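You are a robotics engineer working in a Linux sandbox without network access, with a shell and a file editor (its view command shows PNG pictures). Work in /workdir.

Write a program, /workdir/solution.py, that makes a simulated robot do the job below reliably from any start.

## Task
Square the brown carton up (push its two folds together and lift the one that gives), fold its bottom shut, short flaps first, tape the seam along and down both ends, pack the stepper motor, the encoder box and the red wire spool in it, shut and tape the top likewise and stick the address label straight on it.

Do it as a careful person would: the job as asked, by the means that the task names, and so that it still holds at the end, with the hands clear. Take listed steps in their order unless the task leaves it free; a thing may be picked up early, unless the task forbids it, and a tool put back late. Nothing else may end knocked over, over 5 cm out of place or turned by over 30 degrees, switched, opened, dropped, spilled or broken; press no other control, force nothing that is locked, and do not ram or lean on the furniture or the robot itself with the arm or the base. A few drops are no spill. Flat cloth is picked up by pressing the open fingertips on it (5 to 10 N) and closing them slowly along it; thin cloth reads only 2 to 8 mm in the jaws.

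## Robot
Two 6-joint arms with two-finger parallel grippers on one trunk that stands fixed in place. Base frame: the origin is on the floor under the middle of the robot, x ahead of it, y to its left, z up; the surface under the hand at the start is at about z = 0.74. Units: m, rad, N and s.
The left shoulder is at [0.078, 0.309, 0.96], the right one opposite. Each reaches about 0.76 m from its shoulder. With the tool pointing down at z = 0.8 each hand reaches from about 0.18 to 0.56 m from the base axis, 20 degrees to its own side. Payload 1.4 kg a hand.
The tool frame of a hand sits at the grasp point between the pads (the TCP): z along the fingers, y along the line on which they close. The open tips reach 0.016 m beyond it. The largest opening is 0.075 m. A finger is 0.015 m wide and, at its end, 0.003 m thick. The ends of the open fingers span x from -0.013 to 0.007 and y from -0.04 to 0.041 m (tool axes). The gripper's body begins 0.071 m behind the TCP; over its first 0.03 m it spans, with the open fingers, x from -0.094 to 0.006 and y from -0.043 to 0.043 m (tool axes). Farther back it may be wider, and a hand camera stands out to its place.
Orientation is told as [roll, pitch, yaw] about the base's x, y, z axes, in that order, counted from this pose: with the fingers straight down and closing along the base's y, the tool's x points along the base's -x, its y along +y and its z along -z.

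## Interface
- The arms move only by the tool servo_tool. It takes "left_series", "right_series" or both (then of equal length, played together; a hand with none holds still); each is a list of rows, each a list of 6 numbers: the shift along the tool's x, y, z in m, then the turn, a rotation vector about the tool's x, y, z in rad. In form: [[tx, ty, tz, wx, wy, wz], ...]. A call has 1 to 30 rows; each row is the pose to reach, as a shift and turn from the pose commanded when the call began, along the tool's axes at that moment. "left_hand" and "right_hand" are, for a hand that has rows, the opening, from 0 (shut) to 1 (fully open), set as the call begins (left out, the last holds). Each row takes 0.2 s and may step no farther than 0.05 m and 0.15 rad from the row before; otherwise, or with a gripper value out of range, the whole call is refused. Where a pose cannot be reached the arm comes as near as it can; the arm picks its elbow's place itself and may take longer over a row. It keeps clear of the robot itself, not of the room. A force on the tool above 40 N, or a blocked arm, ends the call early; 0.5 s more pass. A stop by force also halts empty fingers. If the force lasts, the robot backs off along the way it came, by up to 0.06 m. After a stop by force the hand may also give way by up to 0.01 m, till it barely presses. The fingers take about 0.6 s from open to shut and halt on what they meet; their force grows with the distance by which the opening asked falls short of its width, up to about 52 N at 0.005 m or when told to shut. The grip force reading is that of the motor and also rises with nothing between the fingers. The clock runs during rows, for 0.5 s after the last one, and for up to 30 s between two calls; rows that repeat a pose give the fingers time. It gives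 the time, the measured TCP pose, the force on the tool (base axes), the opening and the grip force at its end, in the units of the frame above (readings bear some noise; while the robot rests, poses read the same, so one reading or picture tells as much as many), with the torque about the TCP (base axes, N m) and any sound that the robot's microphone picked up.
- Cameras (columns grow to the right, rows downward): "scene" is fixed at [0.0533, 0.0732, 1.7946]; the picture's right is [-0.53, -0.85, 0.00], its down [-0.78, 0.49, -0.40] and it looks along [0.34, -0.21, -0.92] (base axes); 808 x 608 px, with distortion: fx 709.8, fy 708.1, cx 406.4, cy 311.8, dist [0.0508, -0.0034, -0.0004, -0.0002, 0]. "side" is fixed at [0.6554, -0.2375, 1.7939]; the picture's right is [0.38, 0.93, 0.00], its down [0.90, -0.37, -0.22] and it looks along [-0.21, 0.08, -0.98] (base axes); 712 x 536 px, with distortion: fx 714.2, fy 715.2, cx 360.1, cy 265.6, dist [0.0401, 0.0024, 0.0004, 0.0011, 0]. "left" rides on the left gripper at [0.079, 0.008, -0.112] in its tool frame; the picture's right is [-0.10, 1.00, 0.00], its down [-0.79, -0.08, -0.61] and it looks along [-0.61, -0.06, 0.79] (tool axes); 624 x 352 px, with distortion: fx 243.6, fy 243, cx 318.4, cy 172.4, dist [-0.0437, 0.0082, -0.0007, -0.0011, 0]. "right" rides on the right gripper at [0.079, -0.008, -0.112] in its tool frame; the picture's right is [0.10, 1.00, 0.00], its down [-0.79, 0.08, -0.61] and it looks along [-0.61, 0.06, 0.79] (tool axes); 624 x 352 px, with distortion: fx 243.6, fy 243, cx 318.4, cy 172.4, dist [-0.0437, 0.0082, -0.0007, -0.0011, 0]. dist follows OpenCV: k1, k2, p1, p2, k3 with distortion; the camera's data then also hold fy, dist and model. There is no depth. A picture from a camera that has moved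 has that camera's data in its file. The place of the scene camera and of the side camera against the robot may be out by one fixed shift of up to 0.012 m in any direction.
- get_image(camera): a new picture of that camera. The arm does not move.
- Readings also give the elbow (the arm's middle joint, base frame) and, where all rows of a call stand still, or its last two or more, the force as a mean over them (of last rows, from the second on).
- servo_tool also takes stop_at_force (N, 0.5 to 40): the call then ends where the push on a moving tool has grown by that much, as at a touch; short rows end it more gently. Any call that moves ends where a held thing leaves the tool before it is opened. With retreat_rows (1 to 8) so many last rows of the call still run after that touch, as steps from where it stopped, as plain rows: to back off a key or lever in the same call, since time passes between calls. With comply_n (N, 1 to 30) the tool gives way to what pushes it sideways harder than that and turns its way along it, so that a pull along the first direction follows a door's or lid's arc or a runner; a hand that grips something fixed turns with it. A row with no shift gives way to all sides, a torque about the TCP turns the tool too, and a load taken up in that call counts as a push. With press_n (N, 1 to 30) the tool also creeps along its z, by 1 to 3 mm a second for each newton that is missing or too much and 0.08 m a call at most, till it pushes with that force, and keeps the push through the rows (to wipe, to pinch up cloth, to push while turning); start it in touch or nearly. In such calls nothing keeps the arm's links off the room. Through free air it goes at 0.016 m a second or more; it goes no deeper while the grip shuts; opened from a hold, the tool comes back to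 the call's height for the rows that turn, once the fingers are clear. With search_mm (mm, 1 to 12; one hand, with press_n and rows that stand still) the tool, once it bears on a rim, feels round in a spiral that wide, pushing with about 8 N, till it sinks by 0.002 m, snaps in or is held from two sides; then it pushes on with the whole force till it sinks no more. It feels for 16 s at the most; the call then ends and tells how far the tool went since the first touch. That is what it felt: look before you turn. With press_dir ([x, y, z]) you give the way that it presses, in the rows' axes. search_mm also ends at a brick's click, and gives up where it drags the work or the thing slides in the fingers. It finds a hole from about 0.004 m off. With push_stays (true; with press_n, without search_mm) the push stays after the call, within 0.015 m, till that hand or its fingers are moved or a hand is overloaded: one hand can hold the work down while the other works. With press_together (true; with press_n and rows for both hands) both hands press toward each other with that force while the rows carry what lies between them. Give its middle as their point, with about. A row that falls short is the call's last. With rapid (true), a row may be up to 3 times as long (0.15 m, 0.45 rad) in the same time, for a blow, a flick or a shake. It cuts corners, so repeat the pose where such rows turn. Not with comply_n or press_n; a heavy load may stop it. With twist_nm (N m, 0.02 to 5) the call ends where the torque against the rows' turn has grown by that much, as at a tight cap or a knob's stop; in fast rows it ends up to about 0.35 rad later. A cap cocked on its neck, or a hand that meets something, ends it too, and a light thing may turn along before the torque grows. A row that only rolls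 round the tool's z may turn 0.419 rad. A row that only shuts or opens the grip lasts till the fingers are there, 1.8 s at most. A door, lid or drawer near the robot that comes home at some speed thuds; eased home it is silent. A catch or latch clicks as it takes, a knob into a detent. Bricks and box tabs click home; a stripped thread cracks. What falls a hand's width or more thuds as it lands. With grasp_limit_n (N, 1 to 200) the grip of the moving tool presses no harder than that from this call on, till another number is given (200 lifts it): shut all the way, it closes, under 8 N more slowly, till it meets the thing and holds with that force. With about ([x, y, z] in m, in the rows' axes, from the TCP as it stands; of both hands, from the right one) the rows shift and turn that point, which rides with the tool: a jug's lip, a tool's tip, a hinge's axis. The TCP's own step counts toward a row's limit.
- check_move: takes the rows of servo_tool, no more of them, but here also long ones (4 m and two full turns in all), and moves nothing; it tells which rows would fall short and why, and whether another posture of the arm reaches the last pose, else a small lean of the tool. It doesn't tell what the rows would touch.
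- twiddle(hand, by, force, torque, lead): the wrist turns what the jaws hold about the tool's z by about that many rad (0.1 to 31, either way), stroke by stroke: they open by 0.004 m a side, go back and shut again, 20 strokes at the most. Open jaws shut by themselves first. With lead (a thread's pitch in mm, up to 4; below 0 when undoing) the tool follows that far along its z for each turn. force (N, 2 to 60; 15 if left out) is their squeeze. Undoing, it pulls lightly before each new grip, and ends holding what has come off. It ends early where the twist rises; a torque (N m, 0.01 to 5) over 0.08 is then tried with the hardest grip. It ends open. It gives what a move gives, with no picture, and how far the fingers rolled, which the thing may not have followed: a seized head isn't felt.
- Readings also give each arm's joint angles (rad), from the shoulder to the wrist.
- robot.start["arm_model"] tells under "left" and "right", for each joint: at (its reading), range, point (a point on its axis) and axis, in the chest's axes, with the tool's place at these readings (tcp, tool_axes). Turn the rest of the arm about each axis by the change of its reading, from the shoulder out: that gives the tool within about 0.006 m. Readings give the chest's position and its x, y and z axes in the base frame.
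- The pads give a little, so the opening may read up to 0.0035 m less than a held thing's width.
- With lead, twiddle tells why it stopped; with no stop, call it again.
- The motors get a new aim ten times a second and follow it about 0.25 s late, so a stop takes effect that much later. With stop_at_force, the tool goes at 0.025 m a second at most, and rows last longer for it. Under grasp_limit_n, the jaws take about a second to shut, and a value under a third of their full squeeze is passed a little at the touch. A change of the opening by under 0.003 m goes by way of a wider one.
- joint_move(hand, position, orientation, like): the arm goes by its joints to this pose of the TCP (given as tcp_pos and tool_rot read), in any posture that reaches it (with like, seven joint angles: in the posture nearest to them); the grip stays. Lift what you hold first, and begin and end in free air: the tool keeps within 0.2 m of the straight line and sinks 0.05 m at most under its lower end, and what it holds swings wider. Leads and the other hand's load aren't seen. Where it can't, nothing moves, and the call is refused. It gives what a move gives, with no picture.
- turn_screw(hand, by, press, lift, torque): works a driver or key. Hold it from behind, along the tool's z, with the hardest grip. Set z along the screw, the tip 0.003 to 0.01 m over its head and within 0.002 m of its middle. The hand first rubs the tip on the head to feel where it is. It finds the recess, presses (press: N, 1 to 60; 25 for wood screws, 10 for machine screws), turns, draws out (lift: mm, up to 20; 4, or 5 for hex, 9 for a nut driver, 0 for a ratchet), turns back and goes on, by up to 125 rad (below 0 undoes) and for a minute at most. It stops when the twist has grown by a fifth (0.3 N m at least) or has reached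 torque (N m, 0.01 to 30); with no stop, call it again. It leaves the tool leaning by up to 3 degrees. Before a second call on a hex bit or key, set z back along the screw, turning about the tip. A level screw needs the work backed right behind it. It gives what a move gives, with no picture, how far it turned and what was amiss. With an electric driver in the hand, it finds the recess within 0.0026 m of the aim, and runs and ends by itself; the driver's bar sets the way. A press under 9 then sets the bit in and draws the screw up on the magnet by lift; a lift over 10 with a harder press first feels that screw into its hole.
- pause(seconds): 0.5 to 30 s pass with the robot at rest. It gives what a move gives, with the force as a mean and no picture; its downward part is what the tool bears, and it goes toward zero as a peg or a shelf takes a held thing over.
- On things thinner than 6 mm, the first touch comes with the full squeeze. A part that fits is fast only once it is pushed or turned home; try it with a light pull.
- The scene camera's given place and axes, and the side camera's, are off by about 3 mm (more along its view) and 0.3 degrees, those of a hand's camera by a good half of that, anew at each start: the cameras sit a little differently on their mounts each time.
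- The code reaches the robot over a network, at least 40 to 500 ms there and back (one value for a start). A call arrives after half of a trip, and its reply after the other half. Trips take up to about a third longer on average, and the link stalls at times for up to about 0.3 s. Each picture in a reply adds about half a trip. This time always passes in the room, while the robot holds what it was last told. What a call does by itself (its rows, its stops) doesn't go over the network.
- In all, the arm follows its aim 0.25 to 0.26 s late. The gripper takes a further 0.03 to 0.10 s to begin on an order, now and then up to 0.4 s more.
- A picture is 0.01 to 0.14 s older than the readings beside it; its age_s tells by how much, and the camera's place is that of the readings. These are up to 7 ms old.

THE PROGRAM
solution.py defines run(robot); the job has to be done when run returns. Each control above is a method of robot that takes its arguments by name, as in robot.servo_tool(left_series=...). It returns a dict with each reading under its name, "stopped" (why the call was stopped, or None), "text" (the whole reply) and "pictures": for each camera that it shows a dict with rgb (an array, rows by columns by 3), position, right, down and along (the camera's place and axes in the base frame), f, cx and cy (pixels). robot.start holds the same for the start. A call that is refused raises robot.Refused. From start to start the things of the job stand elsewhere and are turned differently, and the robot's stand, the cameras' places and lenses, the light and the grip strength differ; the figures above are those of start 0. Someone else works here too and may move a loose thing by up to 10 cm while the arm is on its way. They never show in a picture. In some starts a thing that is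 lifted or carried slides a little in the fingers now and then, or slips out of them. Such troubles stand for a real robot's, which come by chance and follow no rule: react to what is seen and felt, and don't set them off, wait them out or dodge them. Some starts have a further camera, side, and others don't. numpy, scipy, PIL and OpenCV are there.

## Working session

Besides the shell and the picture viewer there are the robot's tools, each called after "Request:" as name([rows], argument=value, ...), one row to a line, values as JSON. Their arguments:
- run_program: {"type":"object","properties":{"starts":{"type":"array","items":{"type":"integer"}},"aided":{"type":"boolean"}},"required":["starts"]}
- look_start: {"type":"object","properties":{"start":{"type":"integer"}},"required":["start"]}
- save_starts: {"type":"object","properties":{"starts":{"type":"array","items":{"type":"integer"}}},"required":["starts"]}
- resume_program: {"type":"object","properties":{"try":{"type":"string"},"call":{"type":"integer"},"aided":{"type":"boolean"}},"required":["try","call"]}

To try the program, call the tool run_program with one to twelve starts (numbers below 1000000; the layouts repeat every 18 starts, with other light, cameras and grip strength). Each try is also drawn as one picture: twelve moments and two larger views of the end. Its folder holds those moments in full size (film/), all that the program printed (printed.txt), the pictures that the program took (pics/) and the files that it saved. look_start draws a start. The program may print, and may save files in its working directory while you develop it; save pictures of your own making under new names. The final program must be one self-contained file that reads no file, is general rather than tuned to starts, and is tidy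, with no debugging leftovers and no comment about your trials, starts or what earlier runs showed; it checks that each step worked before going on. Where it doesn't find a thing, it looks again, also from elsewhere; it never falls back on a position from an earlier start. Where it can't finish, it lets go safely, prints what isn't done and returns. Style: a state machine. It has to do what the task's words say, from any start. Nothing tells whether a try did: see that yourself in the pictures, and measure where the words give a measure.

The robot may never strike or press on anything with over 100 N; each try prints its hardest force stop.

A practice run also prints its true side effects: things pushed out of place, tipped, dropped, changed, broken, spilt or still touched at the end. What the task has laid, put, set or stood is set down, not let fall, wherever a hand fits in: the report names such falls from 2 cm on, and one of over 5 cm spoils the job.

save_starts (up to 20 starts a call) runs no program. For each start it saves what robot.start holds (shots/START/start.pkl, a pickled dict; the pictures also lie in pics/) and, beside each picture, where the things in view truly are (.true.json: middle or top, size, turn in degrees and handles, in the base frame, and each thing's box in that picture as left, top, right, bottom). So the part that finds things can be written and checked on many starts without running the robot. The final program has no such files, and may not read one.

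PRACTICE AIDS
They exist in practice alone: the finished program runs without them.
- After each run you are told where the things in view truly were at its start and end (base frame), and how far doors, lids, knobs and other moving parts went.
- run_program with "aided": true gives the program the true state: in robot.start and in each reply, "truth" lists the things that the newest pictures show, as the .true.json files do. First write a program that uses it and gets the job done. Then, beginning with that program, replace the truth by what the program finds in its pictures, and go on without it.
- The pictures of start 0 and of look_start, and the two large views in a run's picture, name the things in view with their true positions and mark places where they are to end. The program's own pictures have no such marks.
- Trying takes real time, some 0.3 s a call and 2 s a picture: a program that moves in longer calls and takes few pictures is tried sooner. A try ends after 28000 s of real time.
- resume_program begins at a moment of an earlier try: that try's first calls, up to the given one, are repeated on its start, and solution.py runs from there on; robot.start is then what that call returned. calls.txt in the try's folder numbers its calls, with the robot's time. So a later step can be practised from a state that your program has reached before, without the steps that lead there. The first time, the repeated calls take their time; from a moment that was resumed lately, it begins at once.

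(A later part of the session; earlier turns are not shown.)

```bash
cd /workdir && cat src/kin.py src/plan.py
```

```text
import math
from collections import Counter, namedtuple
from functools import lru_cache
import numpy as np
import cv2
from scipy.spatial.distance import cdist
from scipy.spatial.transform import Rotation

rad, deg = math.radians, math.degrees
EX, EY, EZ = np.eye(3)
R_DOWN = np.diag([-1.0, 1.0, -1.0])
SIDES = ('left', 'right')
OTHER = {'left': 'right', 'right': 'left'}
OUT = {'left': 1, 'right': -1}
TABLE = 0.74
OPEN = 0.075


def V(*a):
    return np.array(a, float)


def norm(v):
    return float(np.linalg.norm(v))


def unit(v):
    return np.asarray(v, float) / norm(v)


def wrap(a, period=2 * math.pi):
    return (a + period / 2) % period - period / 2


def rot(w):
    return cv2.Rodrigues(np.asarray(w, float))[0]


def rotvec(R):
    return Rotation.from_matrix(R).as_rotvec()


def about(axis, a):
    """The turn about a coordinate axis, for one angle or a stack of them."""
    i, j = (axis + 1) % 3, (axis + 2) % 3
    R = np.zeros(np.shape(a) + (3, 3))
    R[..., axis, axis], R[..., i, i], R[..., j, j], R[..., j, i], R[..., i, j] = 1, np.cos(a), np.cos(a), np.sin(a), -np.sin(a)
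    return R


def Rx(a):
    return about(0, a)


def Ry(a):
    return about(1, a)


def Rz(a):
    return about(2, a)


def frame(p=(0, 0, 0), R=np.eye(3)):
    T = np.zeros(np.broadcast_shapes(np.shape(p)[:-1], np.shape(R)[:-2]) + (4, 4))
    T[..., :3, :3], T[..., :3, 3], T[..., 3, 3] = R, p, 1
    return T


def inv(T):
    return frame(-T[:3, :3].T @ T[:3, 3], T[:3, :3].T)


def apply(T, P):
    return np.asarray(P, float) @ T[:3, :3].T + T[:3, 3]


def shifted(T, *d):
    return frame(T[..., :3, 3] + np.ravel(d), T[..., :3, :3])


def heading(v):
    return math.atan2(v[1], v[0])


def level(a):
    return V(math.cos(a), math.sin(a), 0)


def axes_zy(z, y):
    z = unit(z)
    y = unit(y - z * (z @ y))
    return np.column_stack([np.cross(y, z), y, z])


def tilted(yaw, tilt, roll=0.0):
    """Tool axes that point `tilt` out of the vertical towards the heading `yaw`."""
    return Rz(yaw) @ Ry(-tilt) @ R_DOWN @ Rz(roll)


def tip_at(p, R):
    return frame(np.asarray(p) - 0.016 * R[..., 2], R)


def tip_of(T):
    return apply(T, [0, 0, 0.016])


def on_table(x, y, yaw=0.0, lift=0.0):
    return frame([x, y, TABLE + lift], Rz(yaw))


def between(A, B, t):
    w = rotvec(A[:3, :3].T @ B[:3, :3])
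    return frame(A[:3, 3] + t * (B[:3, 3] - A[:3, 3]), A[:3, :3] @ rot(t * w))


def gap(A, B):
    return norm(A[:3, 3] - B[:3, 3]), norm(rotvec(A[:3, :3].T @ B[:3, :3]))


class Arm:
    """Closed-form kinematics of one arm: a turntable, three parallel hinges and a two-axis wrist."""
    JOINTS = [0, 1, 3, 4, 5, 6]
    STIFFNESS = V(80, 80, 80, 10, 10, 10)

    def __init__(self, start, side):
        model = start['arm_model'][side]
        chest = frame(start['chest position'], np.array(start['chest axes']).T)
        mirror = math.copysign(1, model['axis'][0][2])
        self.sign = V(mirror, 1, 1, 1, mirror, mirror)
        q = self.angles(model['at'])
        pts = apply(chest, np.array(model['point'])[self.JOINTS])
        self.lo, self.hi = np.sort([self.angles(ends) for ends in np.array(model['range']).T], axis=0)
        self.hi[2] = min(self.hi[2], rad(156))
        self.base = V(pts[0, 0], pts[0, 1], pts[1, 2])
        flat = (pts - self.base) @ Rz(q[0])
        upper, fore = flat[2] - flat[1], flat[3] - flat[2]
        self.ahead, self.upper, self.fore = flat[1, 0], norm(upper), norm(fore)
        self.bend = math.atan2(fore[0], fore[2]) - q[1] - q[2]
        self.drop = -(Ry(q[1:4].sum() - math.pi).T @ (flat[4] - flat[3]))[2]
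        self.wrist = np.zeros(3)
        self.wrist = apply(inv(frame(apply(chest, model['tcp']), self.pose(q)[:3, :3])), self.joints(q)[3])

    def angles(self, readings):
        return self.sign * (np.array(readings)[self.JOINTS] - [0, 0, 0, 0, math.pi / 2, 0])

    def joints(self, q):
        """Shoulder, elbow, wrist hinge and wrist centre, for one set of angles or a stack of them."""
        q = np.asarray(q)
        out = np.stack([np.cos(q[..., 0]), np.sin(q[..., 0]), 0 * q[..., 0]], -1)
        points = [self.base + self.ahead * out]
        slope = np.cumsum(q[..., 1:4], -1) + [0, self.bend, 0]
        for k, length in enumerate((self.upper, self.fore, self.drop)):
            points.append(points[-1] + length * (out * np.sin(slope[..., k, None]) + EZ * np.cos(slope[..., k, None])))
        return np.array(points)

    def pose(self, q):
        q = np.asarray(q)
        R = about(2, q[..., 0]) @ about(1, q[..., 1:4].sum(-1) - math.pi) @ about(0, -q[..., 4]) @ about(2, -q[..., 5]) @ R_DOWN
        return frame(self.joints(q)[3] - R @ self.wrist, R)

    def solve(self, T):
        """Joint angles for a pose or a stack of poses, and the room (rad) left to the nearest limit."""
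        T = np.asarray(T)
        R = T[..., :3, :3]
        w = T[..., :3, 3] + R @ self.wrist - self.base
        q1 = np.arctan2(w[..., 1], w[..., 0])
        out = np.stack([np.cos(q1), np.sin(q1), 0 * q1], -1)
        side = np.stack([-np.sin(q1), np.cos(q1), 0 * q1], -1)
        lateral = np.einsum('...i,...ij->...j', side, R)
        q5 = -np.arcsin(np.clip(lateral[..., 2], -1, 1))
        q6 = np.arctan2(lateral[..., 0], lateral[..., 1])
        pitch = np.arctan2((out * R[..., 2]).sum(-1), R[..., 2, 2]) % (2 * math.pi)
        r = np.hypot(w[..., 0], w[..., 1]) - self.ahead - self.drop * np.sin(pitch)
        h = w[..., 2] - self.drop * np.cos(pitch)
        c = (r * r + h * h - self.upper ** 2 - self.fore ** 2) / (2 * self.upper * self.fore)
        elbow = np.arccos(np.clip(c, -1, 0.98))
        q2 = np.arctan2(r, h) - np.arctan2(self.fore * np.sin(elbow), self.upper + self.fore * np.cos(elbow))
        q3 = elbow - self.bend
        q = np.stack([q1, q2, q3, pitch - q2 - q3, q5, q6], -1)
        room = np.minimum(q - self.lo, self.hi - q).min(-1)
        return q, np.minimum(room, 4 * (0.97 - c))

    def within(self, q):
        return np.clip(q, self.lo + 0.03, self.hi - 0.03)

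    def loaded(self, T, force, point=(0, 0, 0.016)):
        """The aim with which the soft arm stays at T while these points of the hand exert these forces."""
        q = self.solve(T)[0]
        here = apply(self.pose(q), point)
        torque = V(*[np.sum((apply(self.pose(q + d), point) - here) * force) for d in 1e-4 * np.eye(6)]) / 1e-4
        return self.pose(q + torque / self.STIFFNESS)


# The hand as balls in the tool frame: x, y, z, radius, and the share of the opening by which the ball moves along y.
FINGER = [(-.004, .013, .003), (.004, .013, .003), (.003, -.002, .004), (-.016, -.002, .004), (0, -.022, .007),
          (-.03, -.02, .006), (-.004, -.045, .011), (-.03, -.045, .011), (-.06, -.045, .008), (-.085, -.052, .008)]
HAND = np.array([(x, s * r, z, r, s / 2) for x, z, r in FINGER for s in (-1, 1)]
                + [(x, y, -.071, .014, 0) for x in (-.083, -.045, -.005) for y in (-.032, 0, .032)]
                + [(-.044, 0, z, .032, 0) for z in (-.1, -.135, -.166)]
                + [(.025, 0, -.085, .008, 0), (.052, 0, -.1, .008, 0), (.085, 0, -.117, .022, 0)])
LINK_RADII = V(.036, .036, .04, .035, .035, .035, .04)
NO_LOAD = np.zeros((0, 4))


def box(T, *half):
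    return inv(T), V(*half)


TRUNK = [box(frame([0, 0, .8]), .14, .43, .075), box(frame([-.02, 0, 1.3]), .06, .06, .6)]
TABLE_TOP = box(frame([.6, -.2, TABLE - .05]), .5, 1, .05)


def distances(points, boxes):
    """From each point to the nearest obstacle: a box, or a set of balls."""
    least = np.full(points.shape[:-1], 1.0)
    for where, size in boxes:
        if len(size) == 3:
            d = np.abs(apply(where, points)) - size
            least = np.minimum(least, np.linalg.norm(np.maximum(d, 0), axis=-1) + np.minimum(d.max(-1), 0))
        else:
            least = np.minimum(least, (cdist(points.reshape(-1, 3), where) - size).min(1).reshape(least.shape))
    return least


def orientations(yaws, tilts, rolls):
    return np.array([tilted(rad(y), rad(t), rad(r)) for y in yaws for t in tilts for r in rolls])


ANY_WAY = orientations(range(-180, 180, 15), range(10, 81, 10), range(-180, 180, 20))


class Limb:
    """An arm with its hand at some opening and what that carries, as balls."""

    def __init__(self, arm, opening=0.0, load=NO_LOAD):
        self.arm = arm
        self.local = np.r_[HAND[:, :3] + np.outer(HAND[:, 4] * opening, EY), load[:, :3]]
        self.radii = np.r_[HAND[:, 3], load[:, 3], LINK_RADII]
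        # The farther a ball lies from the fingertips, the more room it should keep.
        self.room = np.full(len(self.radii), 0.02)
        self.room[:len(HAND)] = np.clip(0.25 * np.hypot(HAND[:, 0], HAND[:, 2] - .016) - 0.002, 0.003, 0.02)
        self.tips = np.r_[HAND[:, 2] > -.01, np.ones(len(load)), 0 * LINK_RADII] > 0

    def balls(self, q):
        poses, (_, _, hinge, wrist) = self.arm.pose(q), self.arm.joints(q)
        hand = np.einsum('nij,mj->nmi', poses[:, :3, :3], self.local) + poses[:, None, :3, 3]
        out = np.stack([np.cos(q[:, 0]), np.sin(q[:, 0]), 0 * q[:, 0]], -1)
        motor, fore = (out * np.sin(a)[:, None] + EZ * np.cos(a)[:, None] for a in (q[:, 1:4].sum(1) - math.pi / 2, q[:, 1] + q[:, 2]))
        links = [wrist + .03 * motor, wrist + .06 * motor] + [hinge - d * fore for d in (0, .06, .12, .18, .24)]
        return np.concatenate([hand, np.stack(links, 1)], 1)

    def body(self, q):
        """The arm in this posture as an obstacle."""
        return self.balls(q[None])[0], self.radii

    def clearance(self, q, boxes):
        return distances(self.balls(q), boxes) - self.radii

    def rate(self, poses, boxes, touching=True):
        """Joint angles and a mark for each pose: 1 is ample room in the joints and round the hand, 0 is none."""
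        q, room = self.arm.solve(np.reshape(poses, (-1, 4, 4)))
        mark = np.minimum(room / 0.3, 1)
        ok = mark > -0.5
        if ok.any() and boxes:
            free = self.clearance(q[ok], boxes) / self.room
            mark[ok] = np.minimum(mark[ok], free[:, ~self.tips if touching else slice(None)].min(1))
        return q, mark

    def chain(self, stations, keep=250):
        """One pose from each station (poses, boxes), so that all are well marked and the joints move little."""
        cost, chains, before = V(0), [[]], None
        for poses, boxes in stations:
            q, mark = self.rate(poses, boxes)
            own = 3 * (1 - mark) ** 2
            top = np.argsort(own, kind='stable')[:max(keep, np.sum(mark > 0.6))]
            total = cost[:, None] + (np.zeros(len(top)) if before is None else ((before[:, None] - q[top]) ** 2).sum(-1))
            chains = [chains[j] + [(poses[i], mark[i])] for i, j in zip(top, total.argmin(0))]
            cost, before = total.min(0) + own[top], q[top]
        chain = chains[int(cost.argmin())]
        return [T for T, _ in chain], min(m for _, m in chain)

    def route(self, start, goal, boxes):
        """Sets of joint angles that lead from start to goal well clear of the obstacles."""
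        ends = np.minimum(self.clearance(np.array([start, goal]), boxes), 0.03)

        def cost(a, b):
            a, b = np.broadcast_arrays(a, b)
            q = a[..., None, :] + np.linspace(0, 1, 12)[:, None] * (b - a)[..., None, :]
            q = q.reshape(-1, 6)
            away = [np.linalg.norm((q - end) * [.5, .5, .4, .2, .2, .1], axis=1)[:, None] for end in (start, goal)]
            need = np.minimum(np.minimum(ends[0] + 0.15 * away[0], ends[1] + 0.15 * away[1]), 0.03)
            lack = np.maximum(need - self.clearance(q, boxes), 0).max(1).reshape(a.shape[:-1] + (-1,)).max(-1)
            return np.linalg.norm((b - a) * [2, 2, 1.5, 1, 1, 1], axis=-1) + 1e4 * lack ** 2, lack

        def near(q):
            T = self.arm.pose(q)
            steps = [h * EZ - b * T[:3, 2] - r * level(q[0]) for h, b, r in (
                (.06, 0, 0), (.13, 0, 0), (.2, 0, .04), (0, .06, 0), (.06, .08, 0), (.06, 0, .08), (.13, 0, .1), (.25, .05, .1))]
            steps += [V(0, y, h) for y in (-.1, .1) for h in (.03, .14)]
            return np.r_[[q], self.arm.within(self.arm.solve(np.array([shifted(T, d) for d in steps]))[0])]
        if cost(start, goal)[1] < 0.004:
            return [goal]
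        first, last = near(start), near(goal)
        for attempt in range(3):
            legs = cost(start, first[:, None]), cost(first[:, None], last), cost(last[None], goal)
            total, lack = sum(c for c, _ in legs), np.maximum(np.maximum(legs[0][1], legs[1][1]), legs[2][1])
            i, j = np.unravel_index(total.argmin(), total.shape)
            if lack[i, j] < 0.012 + 0.006 * attempt:
                return [first[i], last[j], goal]
            shake = np.random.default_rng(attempt).normal(0, 0.35, (2, 16, 6))
            first, last = (np.r_[[q], self.arm.within(q + d)] for q, d in zip((first[i], last[j]), shake))
        raise Trouble('no free way for the arm')
```

```bash
cd /workdir && cat src/dev.py mk.sh tools/all.sh tools/sim.py tools/simx.py exp/a1.py last.sh
```

```text
import os, sys, time, pickle, glob, traceback
np.set_printoptions(precision=3, suppress=True, linewidth=220)
FROM = None
try: START = int(os.getcwd().split('start')[-1])
except ValueError: START = -1
say = print
if START >= 0:
    LOG = open('log.txt', 'w', buffering=1)
    def print(*a, **k): say(*a, file=LOG, **k)
class Rec:
    def __init__(self, robot):
        self.r = robot; self.start = robot.start; self.Refused = robot.Refused; self.n = 0; self.truth = {}; self.pics = []; self.saves = []; self.log = {}; self.bot = None
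        self.take(robot.start)
    def take(self, r):
        self.fresh = {x['name'].replace('brown carton ', ''): x for x in r.get('truth') or []}
        self.truth.update(self.fresh)
    def __getattr__(self, k):
        f = getattr(self.r, k)
        def g(**kw):
            r = f(**kw); self.n += 1; self.take(r)
            self.log[self.n] = dict(now={a: v for a, v in (self.bot.now if k == 'get_image' else r).items() if a not in ('pictures', 'truth')}, truth=dict(self.truth), fresh=list(self.fresh), offset={s: o.copy() for s, o in self.bot.offset.items()})
            if k == 'get_image': self.pics.append((self.n, kw['camera'], getattr(self.bot, 'tag', '')))
            if r.get('stopped'): print('#%d STOPPED %s' % (self.n, r['stopped']))
            for line in r.get('text', '').split('\n'):
                if 'out of reach' in line or 'would meet' in line or ('heard' in line and 'rip' not in line): print('#%d NOTE %s' % (self.n, line[:160]))
            return r
        return g
    def save(self):
        pickle.dump(dict(log=self.log, start=self.start0, pictures=self.pictures, pics=self.pics, saves=self.saves), open('state.pkl', 'wb'))
def cs(b):
    T = b.robot.fresh; s = ''
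    c = T.get('brown carton')
    if c: s += 'C%s y%d t%d ' % (ints(1e3 * V(*c['centre'])), c['yaw'], c['tilt'])
    for n in sorted(T):
        if 'now' in T[n] and (n == 'right wall' or 'wall' not in n) and (abs(T[n]['now']) > 2 or 'wall' in n): s += ''.join(w[0] for w in n.split())[:2] + ':%d ' % T[n]['now']
    return s
def ints(v): return ','.join('%d' % round(x) for x in v)
def show(b, tag='', sides=SIDES, truth=True):
    s = '#%d %s' % (b.robot.n, tag)
    for side in sides:
        if abs(b.pose(side)[1, 3]) < .48 or b.pose(side)[2, 3] < .96: s += ' |%s %s lag %s F %s' % (side[0], ints(1e3 * tip_of(b.pose(side))), ints(b.lag(side) * 1e3), ints(b.now[side + '_force']))
    print(s + (' |' + cs(b) if truth else ''))
def describe(T):
    z = T[:3, 2]; y = heading(z); t = math.acos(-z[2]); r = rotvec(tilted(y, t).T @ T[:3, :3])[2]
    return '(%d %d %d)' % (deg(y), deg(t), deg(r))
def true_flat(T):
    bw, lw = T['back wall'], T['left wall']; u = unit((np.array(bw['pivot']) - lw['pivot']) * [1, 1, 0]); C = np.array(bw['pivot']) - .19 * u
    return V(C[0], C[1], heading(-u))
def true_box(T):
    """carton frame: x right wall -> left wall, y front -> back, z bottom -> top"""
    f = np.array(T['brown carton']['centre']); B = np.array(T['right wall']['pivot']); z = -unit(T['right wall']['axis'])
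    k = np.array(T['back wall']['centre'])
    x = unit(np.array(T['left wall']['pivot']) - T['back wall']['pivot']); x = unit(x - z * (z @ x))
    return frame((f + k) / 2, np.column_stack([x, np.cross(z, x), z]))
def layout(n):
    import json
    T = {}
    for f in glob.glob('/workdir/shots/*/pics/*.true.json'):
        if int(f.split('/')[3]) % 18 == n % 18: T.update({t['name']: t for t in json.load(open(f))['things']})
    return T
X0 = [.22, .17, .22, .22, .32, .32, .27, .27, .37, .22, .27, .17, .27, .32, .22, .32, .27, .22]
GY = [-.561, -.511, -.561, -.511, -.511, -.561, -.561, -.611, -.511, -.511, -.511, -.561, -.661, -.611, -.611, -.611, -.561, -.661]
def true_pose(t): return on_table(*t['centre'][:2], rad(t['yaw']))
def plain(v): return ('NT', type(v).__name__, *v) if hasattr(v, '_fields') else v
def harness(robot, cls, main):
    rec = Rec(robot); t0 = time.time(); now = robot.start
    if FROM:
        old = pickle.load(open(glob.glob('/workdir/runs/%03d_start*/state.pkl' % FROM[0])[0], 'rb'))
        rec.start = dict(old['start'], pictures=old['pictures']); rec.n = FROM[1]; rec.saves = [s for s in old['saves'] if s[0] <= FROM[1]]
        rec.truth = dict(old['log'][FROM[1]]['truth']); rec.take(now)
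    rec.start0 = {k: v for k, v in rec.start.items() if k != 'pictures'}; rec.pictures = rec.start['pictures']
    job = cls(rec); rec.bot = b = job.bot
    def mark(tag):
        rec.saves.append((rec.n, tag, pickle.dumps(({k: plain(v) for k, v in job.__dict__.items() if k not in ('bot', 'eyes', 'mark')}, b.offset, b.sent, b.now if 'pictures' not in b.now else {k: v for k, v in b.now.items() if k != 'pictures'}, job.eyes.errors, job.eyes.doubt, job.eyes.cast))))
        print('== #%d t=%.0f %s' % (rec.n, b.now['t'], tag)); rec.save()
    job.mark = mark
    if FROM:
        s = [s for s in rec.saves if s[0] == FROM[1]][0]; d, b.offset, b.sent, b.now, job.eyes.errors, job.eyes.doubt, job.eyes.cast = pickle.loads(s[2]); job.__dict__.update({k: globals()[v[1]](*v[2:]) if isinstance(v, tuple) and v[:1] == ('NT',) else v for k, v in d.items()}); rec.saves = [x for x in rec.saves if x[0] < FROM[1]]
    try: main(job)
    except Exception: print(''.join(l for l in traceback.format_exc().splitlines(True)[-9:] if '^^' not in l and '~~' not in l)); say('FAILED')
    finally: mark('end'); print('real %.0f s, sim %.0f' % (time.time() - t0, b.now['t']))
def true_places(b):
    T = dict(layout(START)); T.update(b.robot.truth); x0, gy = X0[START % 18], GY[START % 18]; pl = lambda n, d=0: V(*T[n]['centre'][:2], rad(T[n]['yaw'] + d))
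    o = {GUN: pl('red tape gun') if 'red tape gun' in T else V(x0 + .224, gy, rad(10)), LABEL: pl('address label', -90), **{n: pl(n) for n in ITEMS}}
    try:
        o[FLAT] = true_flat(T); B = true_box(T); x = B[:3, 0] * np.sign(B[1, 0]); o[CARTON] = V(B[0, 3], B[1, 3], heading(x))
    except Exception: pass
    return o
PER = {FLAT: 180, ENCODER: 180, MOTOR: 90, SPOOL: 1, CARTON: 180}
def perr(n, p, t): return '%d,%d,%d' % (*((p[:2] - t[:2]) * 1e3).round(), round(deg(wrap(p[2] - t[2], rad(PER.get(n, 360))))))
class Dev(Job):
    P = {}
    def note(self, *a): show(self.bot, ' '.join('%.3f' % x if isinstance(x, float) else ints(1e3 * x) if isinstance(x, np.ndarray) else str(x) for x in a))
    def trace(self, name, fit):
        t = true_places(self.bot).get(name)
        print('#%d fit %s share %.2f err %s %s%s' % (self.bot.robot.n, name, fit.share, perr(name, fit.numbers, t) if t is not None else '-', np.degrees(fit.numbers[3:]).round().astype(int) if len(fit.numbers) > 3 else '', cs(self.bot) if name == CARTON else ''))
    def drive(self, state, until=None, most=60):
        state = state or self.state
        for _ in range(most):
            self.state = state; self.mark(state)
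            if state == until or state is None: return
            self.bot.tag = state; self.visits[state] += 1; state = getattr(self, state)()
            if self.state == 'survey':
                T = true_places(self.bot); print(' '.join('%s:%s' % (n[:3], perr(n, p, T[n])) for n, p in self.places.items() if n in T))
#!/bin/bash
cd /workdir; cat src/kin.py src/bot.py src/plan.py src/see.py src/find.py src/carton.py src/job.py src/dev.py "$@" > solution.py; python3 -m py_compile solution.py && echo built
#!/bin/bash
cd /workdir; a=${@:-$(seq 0 17)}; echo $a | tr ' ' '\n' | xargs -P2 -I{} sh -c "python3 tools/sim.py {} > /tmp/sim{}.txt 2>&1"
for n in $a; do grep -v "^tap\|^real\|File \"\|Traceback" /tmp/sim$n.txt | sed 's/== #.*//' | tr '\n' ' ' | sed 's/--- start//; s/take //g; s/red wire //g; s/stepper //g; s/ box//g; s/  */ /g' | cut -c1-${W:-300}; echo; done | grep .
# kinematic stand-in for the robot: checks that a script runs
exec(open('/workdir/solution.py').read())
import json
sys.path.insert(0,'/workdir/tools')
from lay import truth as _truth
class Sim:
    class Refused(Exception): pass
    def __init__(s,n):
        s.start=pickle.load(open(f'/workdir/shots/{n}/start.pkl','rb')); s.start['truth']=list(_truth(n).values()); s.now=dict(s.start); s.arm={k:Arm(s.start,k) for k in SIDES}
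        s.T={k:frame(s.start[k+'_tcp_pos'],Rotation.from_euler('xyz',s.start[k+'_tool_rot']).as_matrix()@R_DOWN) for k in SIDES}
        s.K={k:inv(s.T[k])@View(k,s.start['pictures'][k]).told for k in SIDES}
    def servo_tool(s,**a):
        s.now=dict(s.now); s.now['stopped']=None; s.now['text']=''
        for k in SIDES:
            if k+'_series' not in a: continue
            P=[s.T[k]]+[s.T[k]@frame(r[:3],rot(r[3:])) for r in a[k+'_series']]
            for A,B in zip(P,P[1:]):
                d,w=gap(A,B)
                if d>.05 or w>.15: raise s.Refused('step %.3f %.3f'%(d,w))
            s.T[k]=P[-1]; q=s.arm[k].solve(P[-1])[0]; j=np.zeros(7); j[Arm.JOINTS]=q*s.arm[k].sign+[0,0,0,0,math.pi/2,0]
            s.now.update({k+'_tcp_pos':P[-1][:3,3],k+'_tool_rot':Rotation.from_matrix(P[-1][:3,:3]@R_DOWN).as_euler('xyz'),k+'_joint angles':j}); n=len(P)-1
            if k+'_hand' in a: s.now[k+'_finger_gap']=max(a[k+'_hand']*.075, .046*(a.get('grasp_limit_n',200)<100))
        s.now['t']+=.2*n+.8; return s.now
    def get_image(s,camera):
        p=dict(s.start['pictures'][camera])
        if camera in SIDES: K=s.T[camera]@s.K[camera]; p.update(position=K[:3,3],right=K[:3,0],down=K[:3,1],along=K[:3,2])
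        return dict(text='',stopped=None,pictures={camera:p})

SIM=True
def stock(eyes,views):
    T=layout(START); P={k:v for k,v in true_places(eyes.bot).items() if k!=CARTON}; x0,gy=X0[START%18],GY[START%18]
    P[LEAFLET]=V(x0+.41,gy+.3,0)
    if 'carton leaflet' in T: t=T['carton leaflet']; y=rad(t['yaw']+90); P[LEAFLET]=V(*(t['centre'][:2]-.0965*level(y)[:2]),y)
    return P,x0,gy+.79
take_stock=stock
Dev.locate=lambda s,n,v:0.0
Dev.track=lambda s,*a,**k:True
Dev.shoot=lambda s,c:None
Dev.note=lambda s,*a:print(' ',*['%.2f'%x if isinstance(x,float) else x for x in a if not isinstance(x,np.ndarray)],end=';') if any(isinstance(x,str) and '(' in x for x in a) else None
if os.path.exists('/workdir/tools/simx.py'): exec(open('/workdir/tools/simx.py').read())
if __name__=='__main__':
    for n in sys.argv[1:]:
        os.chdir('/tmp'); print('--- start',n); START=int(n); run(Sim(int(n)))
def _ex(s,guesses=None,sides=SIDES,**k):
    for side in sides: s.look(side, s.carton.pose()[:3,3], (.36,.4), 45, -OUT[side]*rad(60))
Dev.examine=_ex
def run(robot): harness(robot, Dev, main)
def main(j):
    j.drive('survey', 'turn', 24)
    j.examine()
#!/bin/bash
# last.sh cols scale [glob of run dir] [first] [count]: montage of a run's own pictures
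cd /workdir; d=$(ls -d runs/${3:-*} | tail -1); echo $d $(date +%H:%M); python3 tools/mont.py v/a.png ${1:-3} ${2:-0.7} $(ls $d/pics/*.png | grep -v /000_ | tail -n +${4:-1} | head -${5:-99})
```

```bash
cd /workdir && cat src/see.py src/find.py
```

```text
CARD_COLOUR = 0.21, 0.29


@lru_cache(None)
def edges(*half):
    return V(*[np.roll([t, a, b], k) for k in range(3) for t in np.linspace(-1, 1, 2 + int(half[k] / 0.02)) for a in (-1, 1) for b in (-1, 1)]) * half


def solid(T, *half):
    """Points along the edges of a box."""
    return apply(T, edges(*half))


def solids(boxes):
    return [solid(inv(where), *half) for where, half in boxes]


def drum(T, radius, half):
    """Points on the rims of a cylinder that stands along z."""
    a = np.linspace(0, 2 * math.pi, 25)[1:]
    return apply(T, [(radius * math.cos(t), radius * math.sin(t), z) for t in a for z in (-half, half)])


def own_hand(opening):
    """Fingers and body of the hand in its tool frame."""
    blade = [(.008, .017, .004), (-.009, .017, .004), (-.046, -.027, .014), (-.096, -.047, .024), (-.096, -.06, .024), (.008, -.06, .024)]
    fingers = [np.array([(x, s * (opening / 2 + y), z) for x, z, thick in blade for y in (-.001, thick)]) for s in (-1, 1)]
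    return fingers + [solid(frame([-.044, 0, -.069]), .052, .058, .014)]


def sample(image, uv):
    uv = np.asarray(uv, np.float32)
    return cv2.remap(image, uv[..., 0], uv[..., 1], cv2.INTER_LINEAR, borderMode=cv2.BORDER_REPLICATE)


class View:
    """A picture without its distortion, and what the robot itself hides in it."""

    def __init__(self, camera, picture, angles=None):
        self.camera, self.angles = camera, angles
        self.K = np.array([[picture['f'], 0, picture['cx']], [0, picture.get('fy', picture['f']), picture['cy']], [0, 0, 1]])
        dist = np.array(picture.get('dist', np.zeros(5)), float)
        self.rgb = cv2.undistort(picture['rgb'], self.K, dist)
        self.hidden = (cv2.undistort(np.full(self.rgb.shape[:2], 255, np.uint8), self.K, dist) < 250).astype(np.float32)
        self.hidden[[0, -1]] = self.hidden[:, [0, -1]] = 1
        self.pose = self.told = frame(picture['position'], np.array([picture['right'], picture['down'], picture['along']]).T)
        log = np.log(cv2.GaussianBlur(self.rgb.astype(np.float32), (0, 0), 0.6) + 4)
        self.colour = np.dstack([log[..., 0] - log[..., 1], log[..., 1] - log[..., 2], log.mean(2)])
        self.balance(np.zeros(2))

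    def balance(self, cast):
        """Redness, warmth and shade (against the table's), without the camera's colour cast."""
        self.red = self.colour[..., 0] - cast[0]
        self.warm = self.red + self.colour[..., 1] - cast[1]
        table = (abs(self.warm - 0.13) < 0.05) & (self.hidden == 0)
        self.shade = (np.percentile(self.colour[..., 2][table], 70) if table.sum() > 2000 else 5.1) - self.colour[..., 2]

    def project(self, points):
        p = apply(inv(self.pose), points)
        return (p / np.maximum(p[..., 2:], 0.005)) @ self.K[:2].T, p[..., 2]

    def pull(self, points, normals):
        """By how many pixels along its normal each point's image moves for a metre of the point's own motion."""
        p = apply(inv(self.pose), points)
        g = normals * self.K.diagonal()[:2] / p[:, 2:]
        return np.c_[g, -(g * p[:, :2]).sum(1) / p[:, 2]] @ self.pose[:3, :3].T

    def hull(self, points):
        """The points of a convex part that make its outline, by number, and their pixels."""
        uv, depth = self.project(points)
        ahead = np.flatnonzero(depth > 0.015)
        if len(ahead) < 3:
            return ahead[:0], uv[:0]
        order = ahead[cv2.convexHull(uv[ahead].astype(np.float32), returnPoints=False)[:, 0]]
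        return order, uv[order]

    def mask(self, parts):
        mask = np.zeros(self.hidden.shape, np.uint8)
        for uv in (self.hull(part)[1] for part in parts):
            if len(uv):
                cv2.fillConvexPoly(mask, np.round(16 * uv).astype(np.int32), 1, shift=4)
        return mask

    def hide(self, parts, margin=3):
        self.hidden = np.maximum(self.hidden, cv2.dilate(self.mask(parts), np.ones((2 * margin + 1,) * 2)))

    def hide_balls(self, centres, radii):
        for (u, v), depth, radius in zip(*self.project(centres), radii):
            if depth > 2 * radius and abs(u) + abs(v) < 3000:
                cv2.circle(self.hidden, (int(u), int(v)), int(self.K[0, 0] * (radius + 0.018) / depth), 1, -1)

    def outline(self, parts, spacing=5):
        """Places on the outline of the parts: as blends (i, j, t) of their points, with pixels and outward normals."""
        mask, found, first = self.mask(parts).astype(np.float32), [], 0
        for part in parts:
            order, uv = self.hull(part)
            if len(uv) >= 3:
                side = np.roll(uv, -1, 0) - uv
                length = np.maximum(np.linalg.norm(side, axis=1), 1e-6)
                ends = np.cumsum(length)
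                along = np.arange(spacing / 2, ends[-1], spacing)
                k = np.searchsorted(ends, along)
                t = 1 - (ends[k] - along) / length[k]
                i, j = order[k], np.roll(order, -1)[k]
                depth = self.project(part)[1]
                blend = t * depth[i] / (t * depth[i] + (1 - t) * depth[j])
                found.append(np.c_[first + i, first + j, blend, uv[k] + t[:, None] * side[k], side[k, ::-1] * [1, -1] / length[k, None]])
            first += len(part)
        found = np.concatenate(found + [np.zeros((0, 7))])
        if len(found):
            beyond = (found[:, 3:5] + 2.5 * found[:, 5:])[None]
            found = found[(sample(mask, beyond)[0] < 0.3) & (sample(self.hidden, found[None, :, 3:5])[0] == 0)]
        return found

    def borders(self, places, likeness, reach):
        """How far outwards from each place the thing really ends, and how plainly (0 to 1)."""
        width = max(3, reach // 4)
        steps = np.arange(-reach - width, reach + width + 1)
        uv = places[:, None, 3:5] + steps[:, None] * places[:, None, 5:]
        like, hidden = sample(likeness, uv), sample(self.hidden, uv)
        slope = np.arange(-width, width + 1)
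        kernel = (-np.sign(slope) * (width + 1 - abs(slope))).astype(np.float32)[None]
        step = cv2.filter2D(like, -1, kernel / kernel.clip(0).sum())[:, width:-width]
        step *= cv2.blur(hidden, (2 * width + 1, 1))[:, width:-width] < 0.01
        offsets = steps[width:-width]
        best = (step * (1 - 0.4 * (offsets / reach) ** 2)).argmax(1).clip(1, 2 * reach - 1)
        before, peak, after = (step[np.arange(len(step)), best + k] for k in (-1, 0, 1))
        fine = np.clip(0.5 * (after - before) / np.maximum(2 * peak - before - after, 1e-3), -1, 1)
        return offsets[best] + fine, np.clip(2.5 * (peak - 0.2), 0, 1)


class Eyes:
    """The cameras, and what has been learnt of their errors: offsets of the joints and of the mounts, twelve numbers a camera."""
    CAMERAS = ('left', 'right', 'scene', 'side')
    ON_HAND = np.r_[np.radians([1.2, .6, .7, 2.2, 1.4, 1.4]), [.002] * 3, [.0035] * 3]
    FIXED = np.r_[[1e-4] * 6, [.008] * 3, [.005] * 3]
    SLACK = np.radians([.15, .2, .25, .7, .7, .7])

    def __init__(self, bot):
        self.bot = bot
        self.fixed = [c for c in ('scene', 'side') if c in bot.robot.start['pictures']]
        self.errors = np.zeros(48)
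        self.errors[[3, 15]] = rad(1.5)
        self.doubt = np.diag(np.r_[self.ON_HAND, self.ON_HAND, self.FIXED, self.FIXED] ** 2)
        self.cast = {camera: np.zeros(2) for camera in self.CAMERAS}
        self.mount = {}
        for side in SIDES:
            self.mount[side] = inv(bot.reading(side)) @ View(side, bot.robot.start['pictures'][side]).told
            bot.offset[side] = self.errors[self.slot(side)][:6]

    def slot(self, camera):
        return slice(12 * self.CAMERAS.index(camera), 12 * self.CAMERAS.index(camera) + 12)

    def shoot(self, camera):
        bot = self.bot
        picture = bot.robot.get_image(camera=camera)['pictures'][camera]
        view = View(camera, picture, bot.read_angles(camera) if camera in SIDES else None)
        if camera in SIDES:
            view.hide([apply(bot.reading(camera), part) for part in own_hand(bot.opening(camera))])
        else:
            view.hide(solids(TRUNK[:1]))
        view.balance(self.cast[camera])
        view.pose = self.place(view, self.errors[self.slot(camera)])
        for side in SIDES:
            if side != camera:
                arm, q = bot.arm[side], bot.angles(side)
                shoulder, elbow = arm.joints(q)[:2]
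                view.hide_balls(*Limb(arm, bot.opening(side)).body(q))
                view.hide_balls(np.linspace(shoulder - .08 * EZ, elbow, 9), [.045] * 9)
        return view

    def place(self, view, errors, slack=0):
        """Where the camera truly was, given its errors and the play of the joints in that posture."""
        pose = view.told
        if view.angles is not None:
            arm = self.bot.arm[view.camera]
            pose = arm.pose(view.angles + errors[:6] + slack) @ inv(arm.pose(view.angles)) @ pose
        return pose @ frame(errors[6:9], rot(errors[9:]))

    def fit(self, views, models, reaches=(24, 16, 10, 6, 4)):
        """The numbers of each model, near its guess, with which its outline lies on that in the views; and the cameras' errors."""
        ends = np.cumsum([0] + [len(model.guess) for model in models])
        n = ends[-1]
        prior = np.concatenate([model.guess for model in models] + [self.errors, np.zeros(6 * len(views))])
        weight = np.diag(np.concatenate([model.spread for model in models] + [np.ones(48), np.tile(self.SLACK, len(views))]) ** -2.0)
        weight[n:n + 48, n:n + 48] = np.linalg.inv(self.doubt)
        columns = [np.r_[np.arange(n, n + 48)[self.slot(v.camera)], n + 48 + 6 * k + np.arange(6)] for k, v in enumerate(views)]
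        likes = [[model.likeness(view).astype(np.float32) for view in views] for model in models]
        x = prior.copy()
        for reach in reaches:
            rows, nudges = [(np.zeros((0, len(x))), *np.zeros((3, 0)))], []
            for view, own in zip(views, columns):
                view.pose, *nudged = (self.place(view, e[:12], e[12:]) for e in x[own] + 1e-5 * np.eye(19, 18, -1))
                nudges.append([view.pose @ inv(T) for T in nudged])
            for k, model in enumerate(models):
                numbers = x[ends[k]:ends[k + 1]]
                parts = model.shape(numbers)
                points = np.concatenate(parts)
                motion = np.stack([np.concatenate(model.shape(numbers + d)) - points for d in 1e-4 * np.eye(len(numbers))], -1) / 1e-4
                for view, own, like, nudged in zip(views, columns, likes[k], nudges):
                    places = view.outline(parts)
                    if len(places):
                        i, j, t = places[:, 0].astype(int), places[:, 1].astype(int), places[:, 2:3]
                        p = (1 - t) * points[i] + t * points[j]
                        pull = view.pull(p, places[:, 5:])
                        J = np.zeros((len(p), len(x)))
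                        J[:, ends[k]:ends[k + 1]] = np.einsum('pi,pin->pn', pull, (1 - t[..., None]) * motion[i] + t[..., None] * motion[j])
                        J[:, own] = np.stack([(pull * (apply(T, p) - p)).sum(1) for T in nudged], 1) / 1e-5
                        rows.append((J, *view.borders(places, like, reach), np.full(len(p), k)))
            J, offset, plain, whose = (np.concatenate(column) for column in zip(*rows))
            change = np.zeros(len(x))
            for scale in np.geomspace(reach, max(0.7, reach / 6), 6):
                w = plain / (1 + ((J @ change - offset) / scale) ** 2) ** 2 / (2 + 0.2 * scale) ** 2
                information = (J.T * w) @ J + weight
                change = np.linalg.solve(information, (J.T * w) @ offset - weight @ (x - prior))
            x += change
        for view, own in zip(views, columns):
            view.pose = self.place(view, x[own][:12], x[own][12:])
        good = (np.abs(J @ change - offset) < 2) & (plain > 0.2)
        doubt = np.linalg.inv(information)
        return Fit(x[:n], min(good[whose == k].sum() / max(np.sum(whose == k), 20) for k in range(len(models))), np.sqrt(doubt.diagonal()[:n]),
                   x[n:n + 48], doubt[n:n + 48, n:n + 48], {v.camera: x[own][12:] for v, own in zip(views, columns)})

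    def learn(self, fit):
        """Keeps the errors; an arm that has just looked also keeps most of the play that its last view showed."""
        self.errors, self.doubt = fit.errors, fit.doubt
        for side in SIDES:
            self.bot.offset[side] = self.errors[self.slot(side)][:6] + 0.7 * fit.slack.get(side, 0)

    def balance(self, views, card):
        """Each camera's colour cast, from points that lie on cardboard."""
        for camera in {view.camera for view in views}:
            own = [view for view in views if view.camera == camera]
            seen = np.concatenate([sample(v.colour, uv)[0][sample(v.hidden, uv)[0] == 0] for v in own for uv in [v.project(card)[0][None]]])
            if len(seen) > 10:
                self.cast[camera] = np.clip(np.median(seen, 0)[:2] - CARD_COLOUR, -0.12, 0.12)
            for view in own:
                view.balance(self.cast[camera])

    def vantage(self, side, target, Rs, distance):
        """Poses of the hand from which its camera sees the target in the free band above the fingers."""
        camera = self.mount[side]
        ahead = camera[:3, 3] + distance * camera[:3, :3] @ unit(V(0, np.interp(distance, (0.2, 0.36), (-0.38, -0.26)), 1))
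        return frame(target - Rs @ ahead, Rs)


Model = namedtuple('Model', 'shape likeness guess spread')
Fit = namedtuple('Fit', 'numbers share spread errors doubt slack')


def like_card(view):
    return np.clip(view.warm / 0.45, -0.5, 2.2) - 3 * np.clip(2 * view.red - view.warm - 0.15, 0, 0.3)


def like_brown(view):
    return np.clip(1.6 - abs(view.warm - 0.52) / 0.15, 0, 1) * (view.red < 0.42)


def like_table(view):
    return np.clip(view.warm / 0.13, 0, 1) * np.clip(1 - view.shade / 0.8, 0, 1) * (view.warm < 0.3) + like_brown(view)


def like_red(view):
    return np.clip((2 * view.red - view.warm - 0.15) / 0.3, 0, 1)


def like_blue(view):
    return np.clip((-view.warm - 0.3) / 0.3, 0, 1)


def like_dark(view):
    return np.clip((view.shade - 0.3) / 0.4, 0, 1) * (view.warm < 0.05)


def like_thing(view):
    """Whatever is colder, redder or much darker than the table."""
    return np.clip(np.maximum(np.maximum((0.12 - view.warm) / 0.12, like_red(view)), (view.shade - 0.6) / 0.4), 0, 1)


def like_paper(view):
    return np.clip(0.6 - 1.2 * view.shade, -0.3, 1) - np.clip(view.warm / 0.25, 0, 0.6)


def like_print(view):
    """Paper with brown pictures on it."""
    return np.clip((0.12 - view.warm) / 0.1, 0, 1) * (view.warm > -0.06) * (view.shade < 0.5) + like_brown(view)


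CELL = 0.005
MAP = np.dstack(np.meshgrid(np.arange(0.1, 0.95, CELL), np.arange(-0.85, 0.42, CELL), indexing='ij'))


def overhead(views, likeness, height):
    """A map of the table from above: the mean likeness of what the views show at this height over it."""
    points = np.dstack([MAP, np.full(MAP.shape[:2], TABLE + height)])
    total, weight = 0, 0.03
    for view in views:
        uv, depth = view.project(points)
        ray = view.pose[:3, 3] - points
        w = (depth > 0.05) * (sample(view.hidden, uv) == 0) * ray[..., 2] ** 2 / (ray ** 2).sum(-1)
        total, weight = total + w * sample(likeness(view).astype(np.float32), uv), weight + w
    return (total / weight).astype(np.float32)


def search(views, patches, yaws, allowed=True):
    """The x, y and yaw at which the patches (likeness, height, x, y, half length, half width, rim) stand out best, and how well."""
    maps = [overhead(views, *patch[:2]) for patch in patches]
    reach = int(max(math.hypot(abs(x) + a + rim, abs(y) + b + rim) for _, _, x, y, a, b, rim in patches) / CELL) + 1
    grid = CELL * np.dstack(np.mgrid[-reach:reach + 1, -reach:reach + 1])
    best = None
    for yaw in np.radians(yaws):
        score = 0
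        for image, (_, _, x, y, a, b, rim) in zip(maps, patches):
            out = (abs(grid @ Rz(yaw)[:2, :2] - [x, y]) - [a, b]).max(-1)
            inner, ring = np.clip(0.5 - out / CELL, 0, 1), (out > 0) & (out < rim)
            score = score + cv2.filter2D(image, -1, inner / inner.sum() - ring / max(ring.sum(), 1), borderType=cv2.BORDER_CONSTANT)
        score = np.where(allowed, score / len(patches), -1)
        cell = np.unravel_index(score.argmax(), score.shape)
        if best is None or score[cell] > best[1]:
            best = V(*MAP[cell], yaw), float(score[cell])
    return best


def table_edges(views, middle):
    """The x of the table's front edge and the y of its left edge, given a place on it."""
    top = overhead(views, like_table, 0)
    xs, ys = MAP[:, 0, 0], MAP[0, :, 1]

    def end(steps, strip):
        """The first of these steps at which the table has fallen off."""
        profile = np.minimum(np.percentile(strip, 75, axis=1), 0.8)
        fall = np.convolve(np.pad(profile, 4, 'edge'), [-1] * 4 + [0] + [1] * 4, 'valid') / 4
        first = np.argmax(fall > min(0.25, 0.9 * fall.max()))
        return float(steps[first + fall[first:first + 7].argmax()])
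    near, beyond = xs < middle[0], ys > middle[1] + 0.2
    front = end(xs[near][::-1], top[near][::-1, abs(ys - middle[1]) < 0.4])
    return front, end(ys[beyond], top[(xs > front) & (xs < front + 0.6)].T[beyond])


# The carton: half its inner length and width, the height of its walls, its flaps and its board.
LONG, SHORT, WALL, FLAP, BOARD = 0.11, 0.08, 0.091, 0.08, 0.0035
TUBE = WALL / 2 + FLAP
ITEMS = 'stepper motor', 'encoder box', 'red wire spool'
MOTOR, ENCODER, SPOOL = ITEMS
GUN, LABEL, LEAFLET, FLAT, CARTON = 'tape gun', 'label feeder', 'leaflet', 'flat carton', 'carton'


def part(x, y, z, *half, lean=0.0):
    return frame([x, y, z], Ry(lean)), V(*half)


# Each thing in its own frame on the table: its boxes, the patches by which it is found, its yaws and the least score of a find.
Kind = namedtuple('Kind', 'parts patches yaws least')
KINDS = {
    FLAT: Kind([part(-.08, 0, .0107, .11, TUBE, .0018), part(.08, 0, .0018, .11, TUBE, .0018),
                part(.11, 0, .008, .08, TUBE, .0018, lean=.035), part(-.11, 0, .0045, .08, TUBE, .0018, lean=.035)],
               [(like_brown, .008, 0, 0, .19, TUBE, .03)], range(0, 180, 3), .45),
    GUN: Kind([part(.036, .009, .029, .05, .05, .029), part(-.088, -.017, .029, .066, .011, .016), part(.115, -.035, .029, .04, .028, .029)],
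              [(like_red, .055, .036, .009, .03, .03, .02), (like_red, .04, -.088, -.017, .066, .011, .015)], range(-180, 180, 4), .3),
    LABEL: Kind([part(-.037, 0, .037, .06, .059, .037), part(0, 0, .075, .0475, .031, .001)],
                [(like_paper, .075, 0, 0, .0475, .031, .02), (like_dark, .075, -.073, 0, .022, .058, 0), (like_dark, .04, -.037, 0, .058, .058, .04)],
                range(90, 271, 5), .25),
    LEAFLET: Kind([part(.135, 0, .11, .04, .21, .163, lean=.63)],
                  [(like_print, 0, .03, 0, .03, .21, .025), (like_brown, .05, .04, 0, .03, .19, .02)], range(-30, 31, 3), .08),
    ENCODER: Kind([part(0, 0, .0225, .0375, .024, .0225)],
                  [(like_blue, .035, 0, 0, .0375, .024, .02), (like_thing, .045, 0, 0, .0375, .024, .015)], range(0, 180, 10), .15),
    SPOOL: Kind([part(0, 0, .019, .024, .024, .019)],
                [(like_red, .018, 0, 0, .03, .03, 0)] * 3 + [(like_thing, .035, 0, 0, .022, .022, .02)], [0, 45], .07),
    MOTOR: Kind([part(0, 0, .02, .021, .021, .02), part(0, 0, .05, .003, .003, .01)],
                [(like_thing, .038, 0, 0, .021, .021, .02), (like_thing, .008, 0, 0, .021, .021, .02)], range(0, 90, 15), .15),
}


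def boxes_of(name, place):
    return [box(on_table(*place) @ T, *half) for T, half in KINDS[name].parts]


def outline_of(name, place):
    """The convex parts whose outline the cameras are to find, and the likeness by which they do."""
    T = on_table(*place)
    if name == GUN:
        return [drum(T @ frame([.036, .009, .053]), .037, .002), solids(boxes_of(name, place))[1]]
    if name == SPOOL:
        return [drum(T @ frame([0, 0, .019]), .026, .019)]
    if name == MOTOR:
        return [np.concatenate([solid(T @ frame([0, 0, .02]), *half, .02) for half in ((.021, .017), (.017, .021))])]
    return solids(boxes_of(name, place))[name == LABEL:]


LIKENESS = {FLAT: like_card, GUN: like_red, LABEL: like_paper, ENCODER: like_thing, SPOOL: like_thing, MOTOR: like_thing}


def model_of(name, place, spread=0.012):
    return Model(lambda p: outline_of(name, p), LIKENESS[name], place, [spread, spread, 0.3 if name in ITEMS else 0.08])


def clear_of(name, place, margin):
    """The cells of the map that lie this far from a thing."""
    return distances(np.dstack([MAP, np.full(MAP.shape[:2], TABLE + 0.02)]), [(T, half + EZ) for T, half in boxes_of(name, place)]) > margin


def refine(eyes, name, views, place, reaches=(10, 8, 6, 4, 3)):
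    """The best fit of the thing's outline near a place, whose yaw may be unsure."""
    turns = {ENCODER: (0, 45, 90, 135), MOTOR: (0, 30, 60)}.get(name, (0,))
    return max((eyes.fit(views, [model_of(name, place + [0, 0, rad(turn)])], reaches) for turn in turns), key=lambda fit: fit.share)


def stays_left(views, place):
    """The flat carton's place, turned so that its x points to the fold that stays down: the slits lie nearer to that one."""
    def slits(x):
        points = apply(on_table(*place, .012), [(x + d, s * y, 0) for d in np.linspace(-.012, .012, 25) for y in (.07, .09, .11) for s in (-1, 1)])
        lines = [np.where(sample(v.hidden, uv) == 0, sample(v.shade, uv), np.nan) for v in views for uv in [v.project(points)[0].reshape(25, 6, 2)]]
        return np.nansum([np.ptp(line, axis=0) for line in lines])
    return place + [0, 0, math.pi * (slits(-.03) > slits(.03))]


def take_stock(eyes, views):
    """The places of all things that the views show, and the table's front and left edges; the cameras are calibrated on the way."""
    def find(name, allowed):
        place, score = search(views, KINDS[name].patches, KINDS[name].yaws, allowed)
        if score < KINDS[name].least:
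            raise Trouble('the %s is not to be seen' % name)
        return place
    fit = eyes.fit(views, [model_of(FLAT, find(FLAT, True), 0.02)], (30, 24, 16, 10, 6, 4))
    places = {FLAT: stays_left(views, fit.numbers)}
    eyes.balance(views, apply(on_table(*places[FLAT], .01), [(x, y, 0) for x in np.linspace(-.15, .15, 9) for y in np.linspace(-.1, .1, 7)]))
    front, left = table_edges(views, places[FLAT])
    X, Y = MAP[..., 0] - places[FLAT][0], MAP[..., 1] - places[FLAT][1]
    free = (MAP[..., 0] > front + 0.01) & (MAP[..., 1] < left - 0.015) & clear_of(FLAT, places[FLAT], 0.012)
    for name in (GUN, LABEL, LEAFLET, ENCODER, SPOOL, MOTOR):
        places[name] = find(name, free & ((abs(X - 0.27) < 0.15) & (abs(Y) < 0.25) if name == LEAFLET else True))
        if name in ITEMS:
            places[name] = refine(eyes, name, views, places[name]).numbers
        free &= clear_of(name, places[name], 0.06 if name == GUN else -0.01 if name == LABEL else 0.012)
        if name == GUN:
            free &= (MAP[..., 1] > places[name][1]) & (MAP[..., 0] < front + 0.6)
        if name == LEAFLET:
            free &= (MAP - places[name][:2]) @ level(places[name][2])[:2] < 0.03
    names = [name for name in places if name != LEAFLET]
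    fit = eyes.fit(views, [model_of(name, places[name]) for name in names], (14, 10, 8, 6, 4, 3))
    eyes.learn(fit._replace(slack={}))
    places.update(zip(names, fit.numbers.reshape(-1, 3)))
    return places, max(front + 0.008, 0.17), left - 0.005
```

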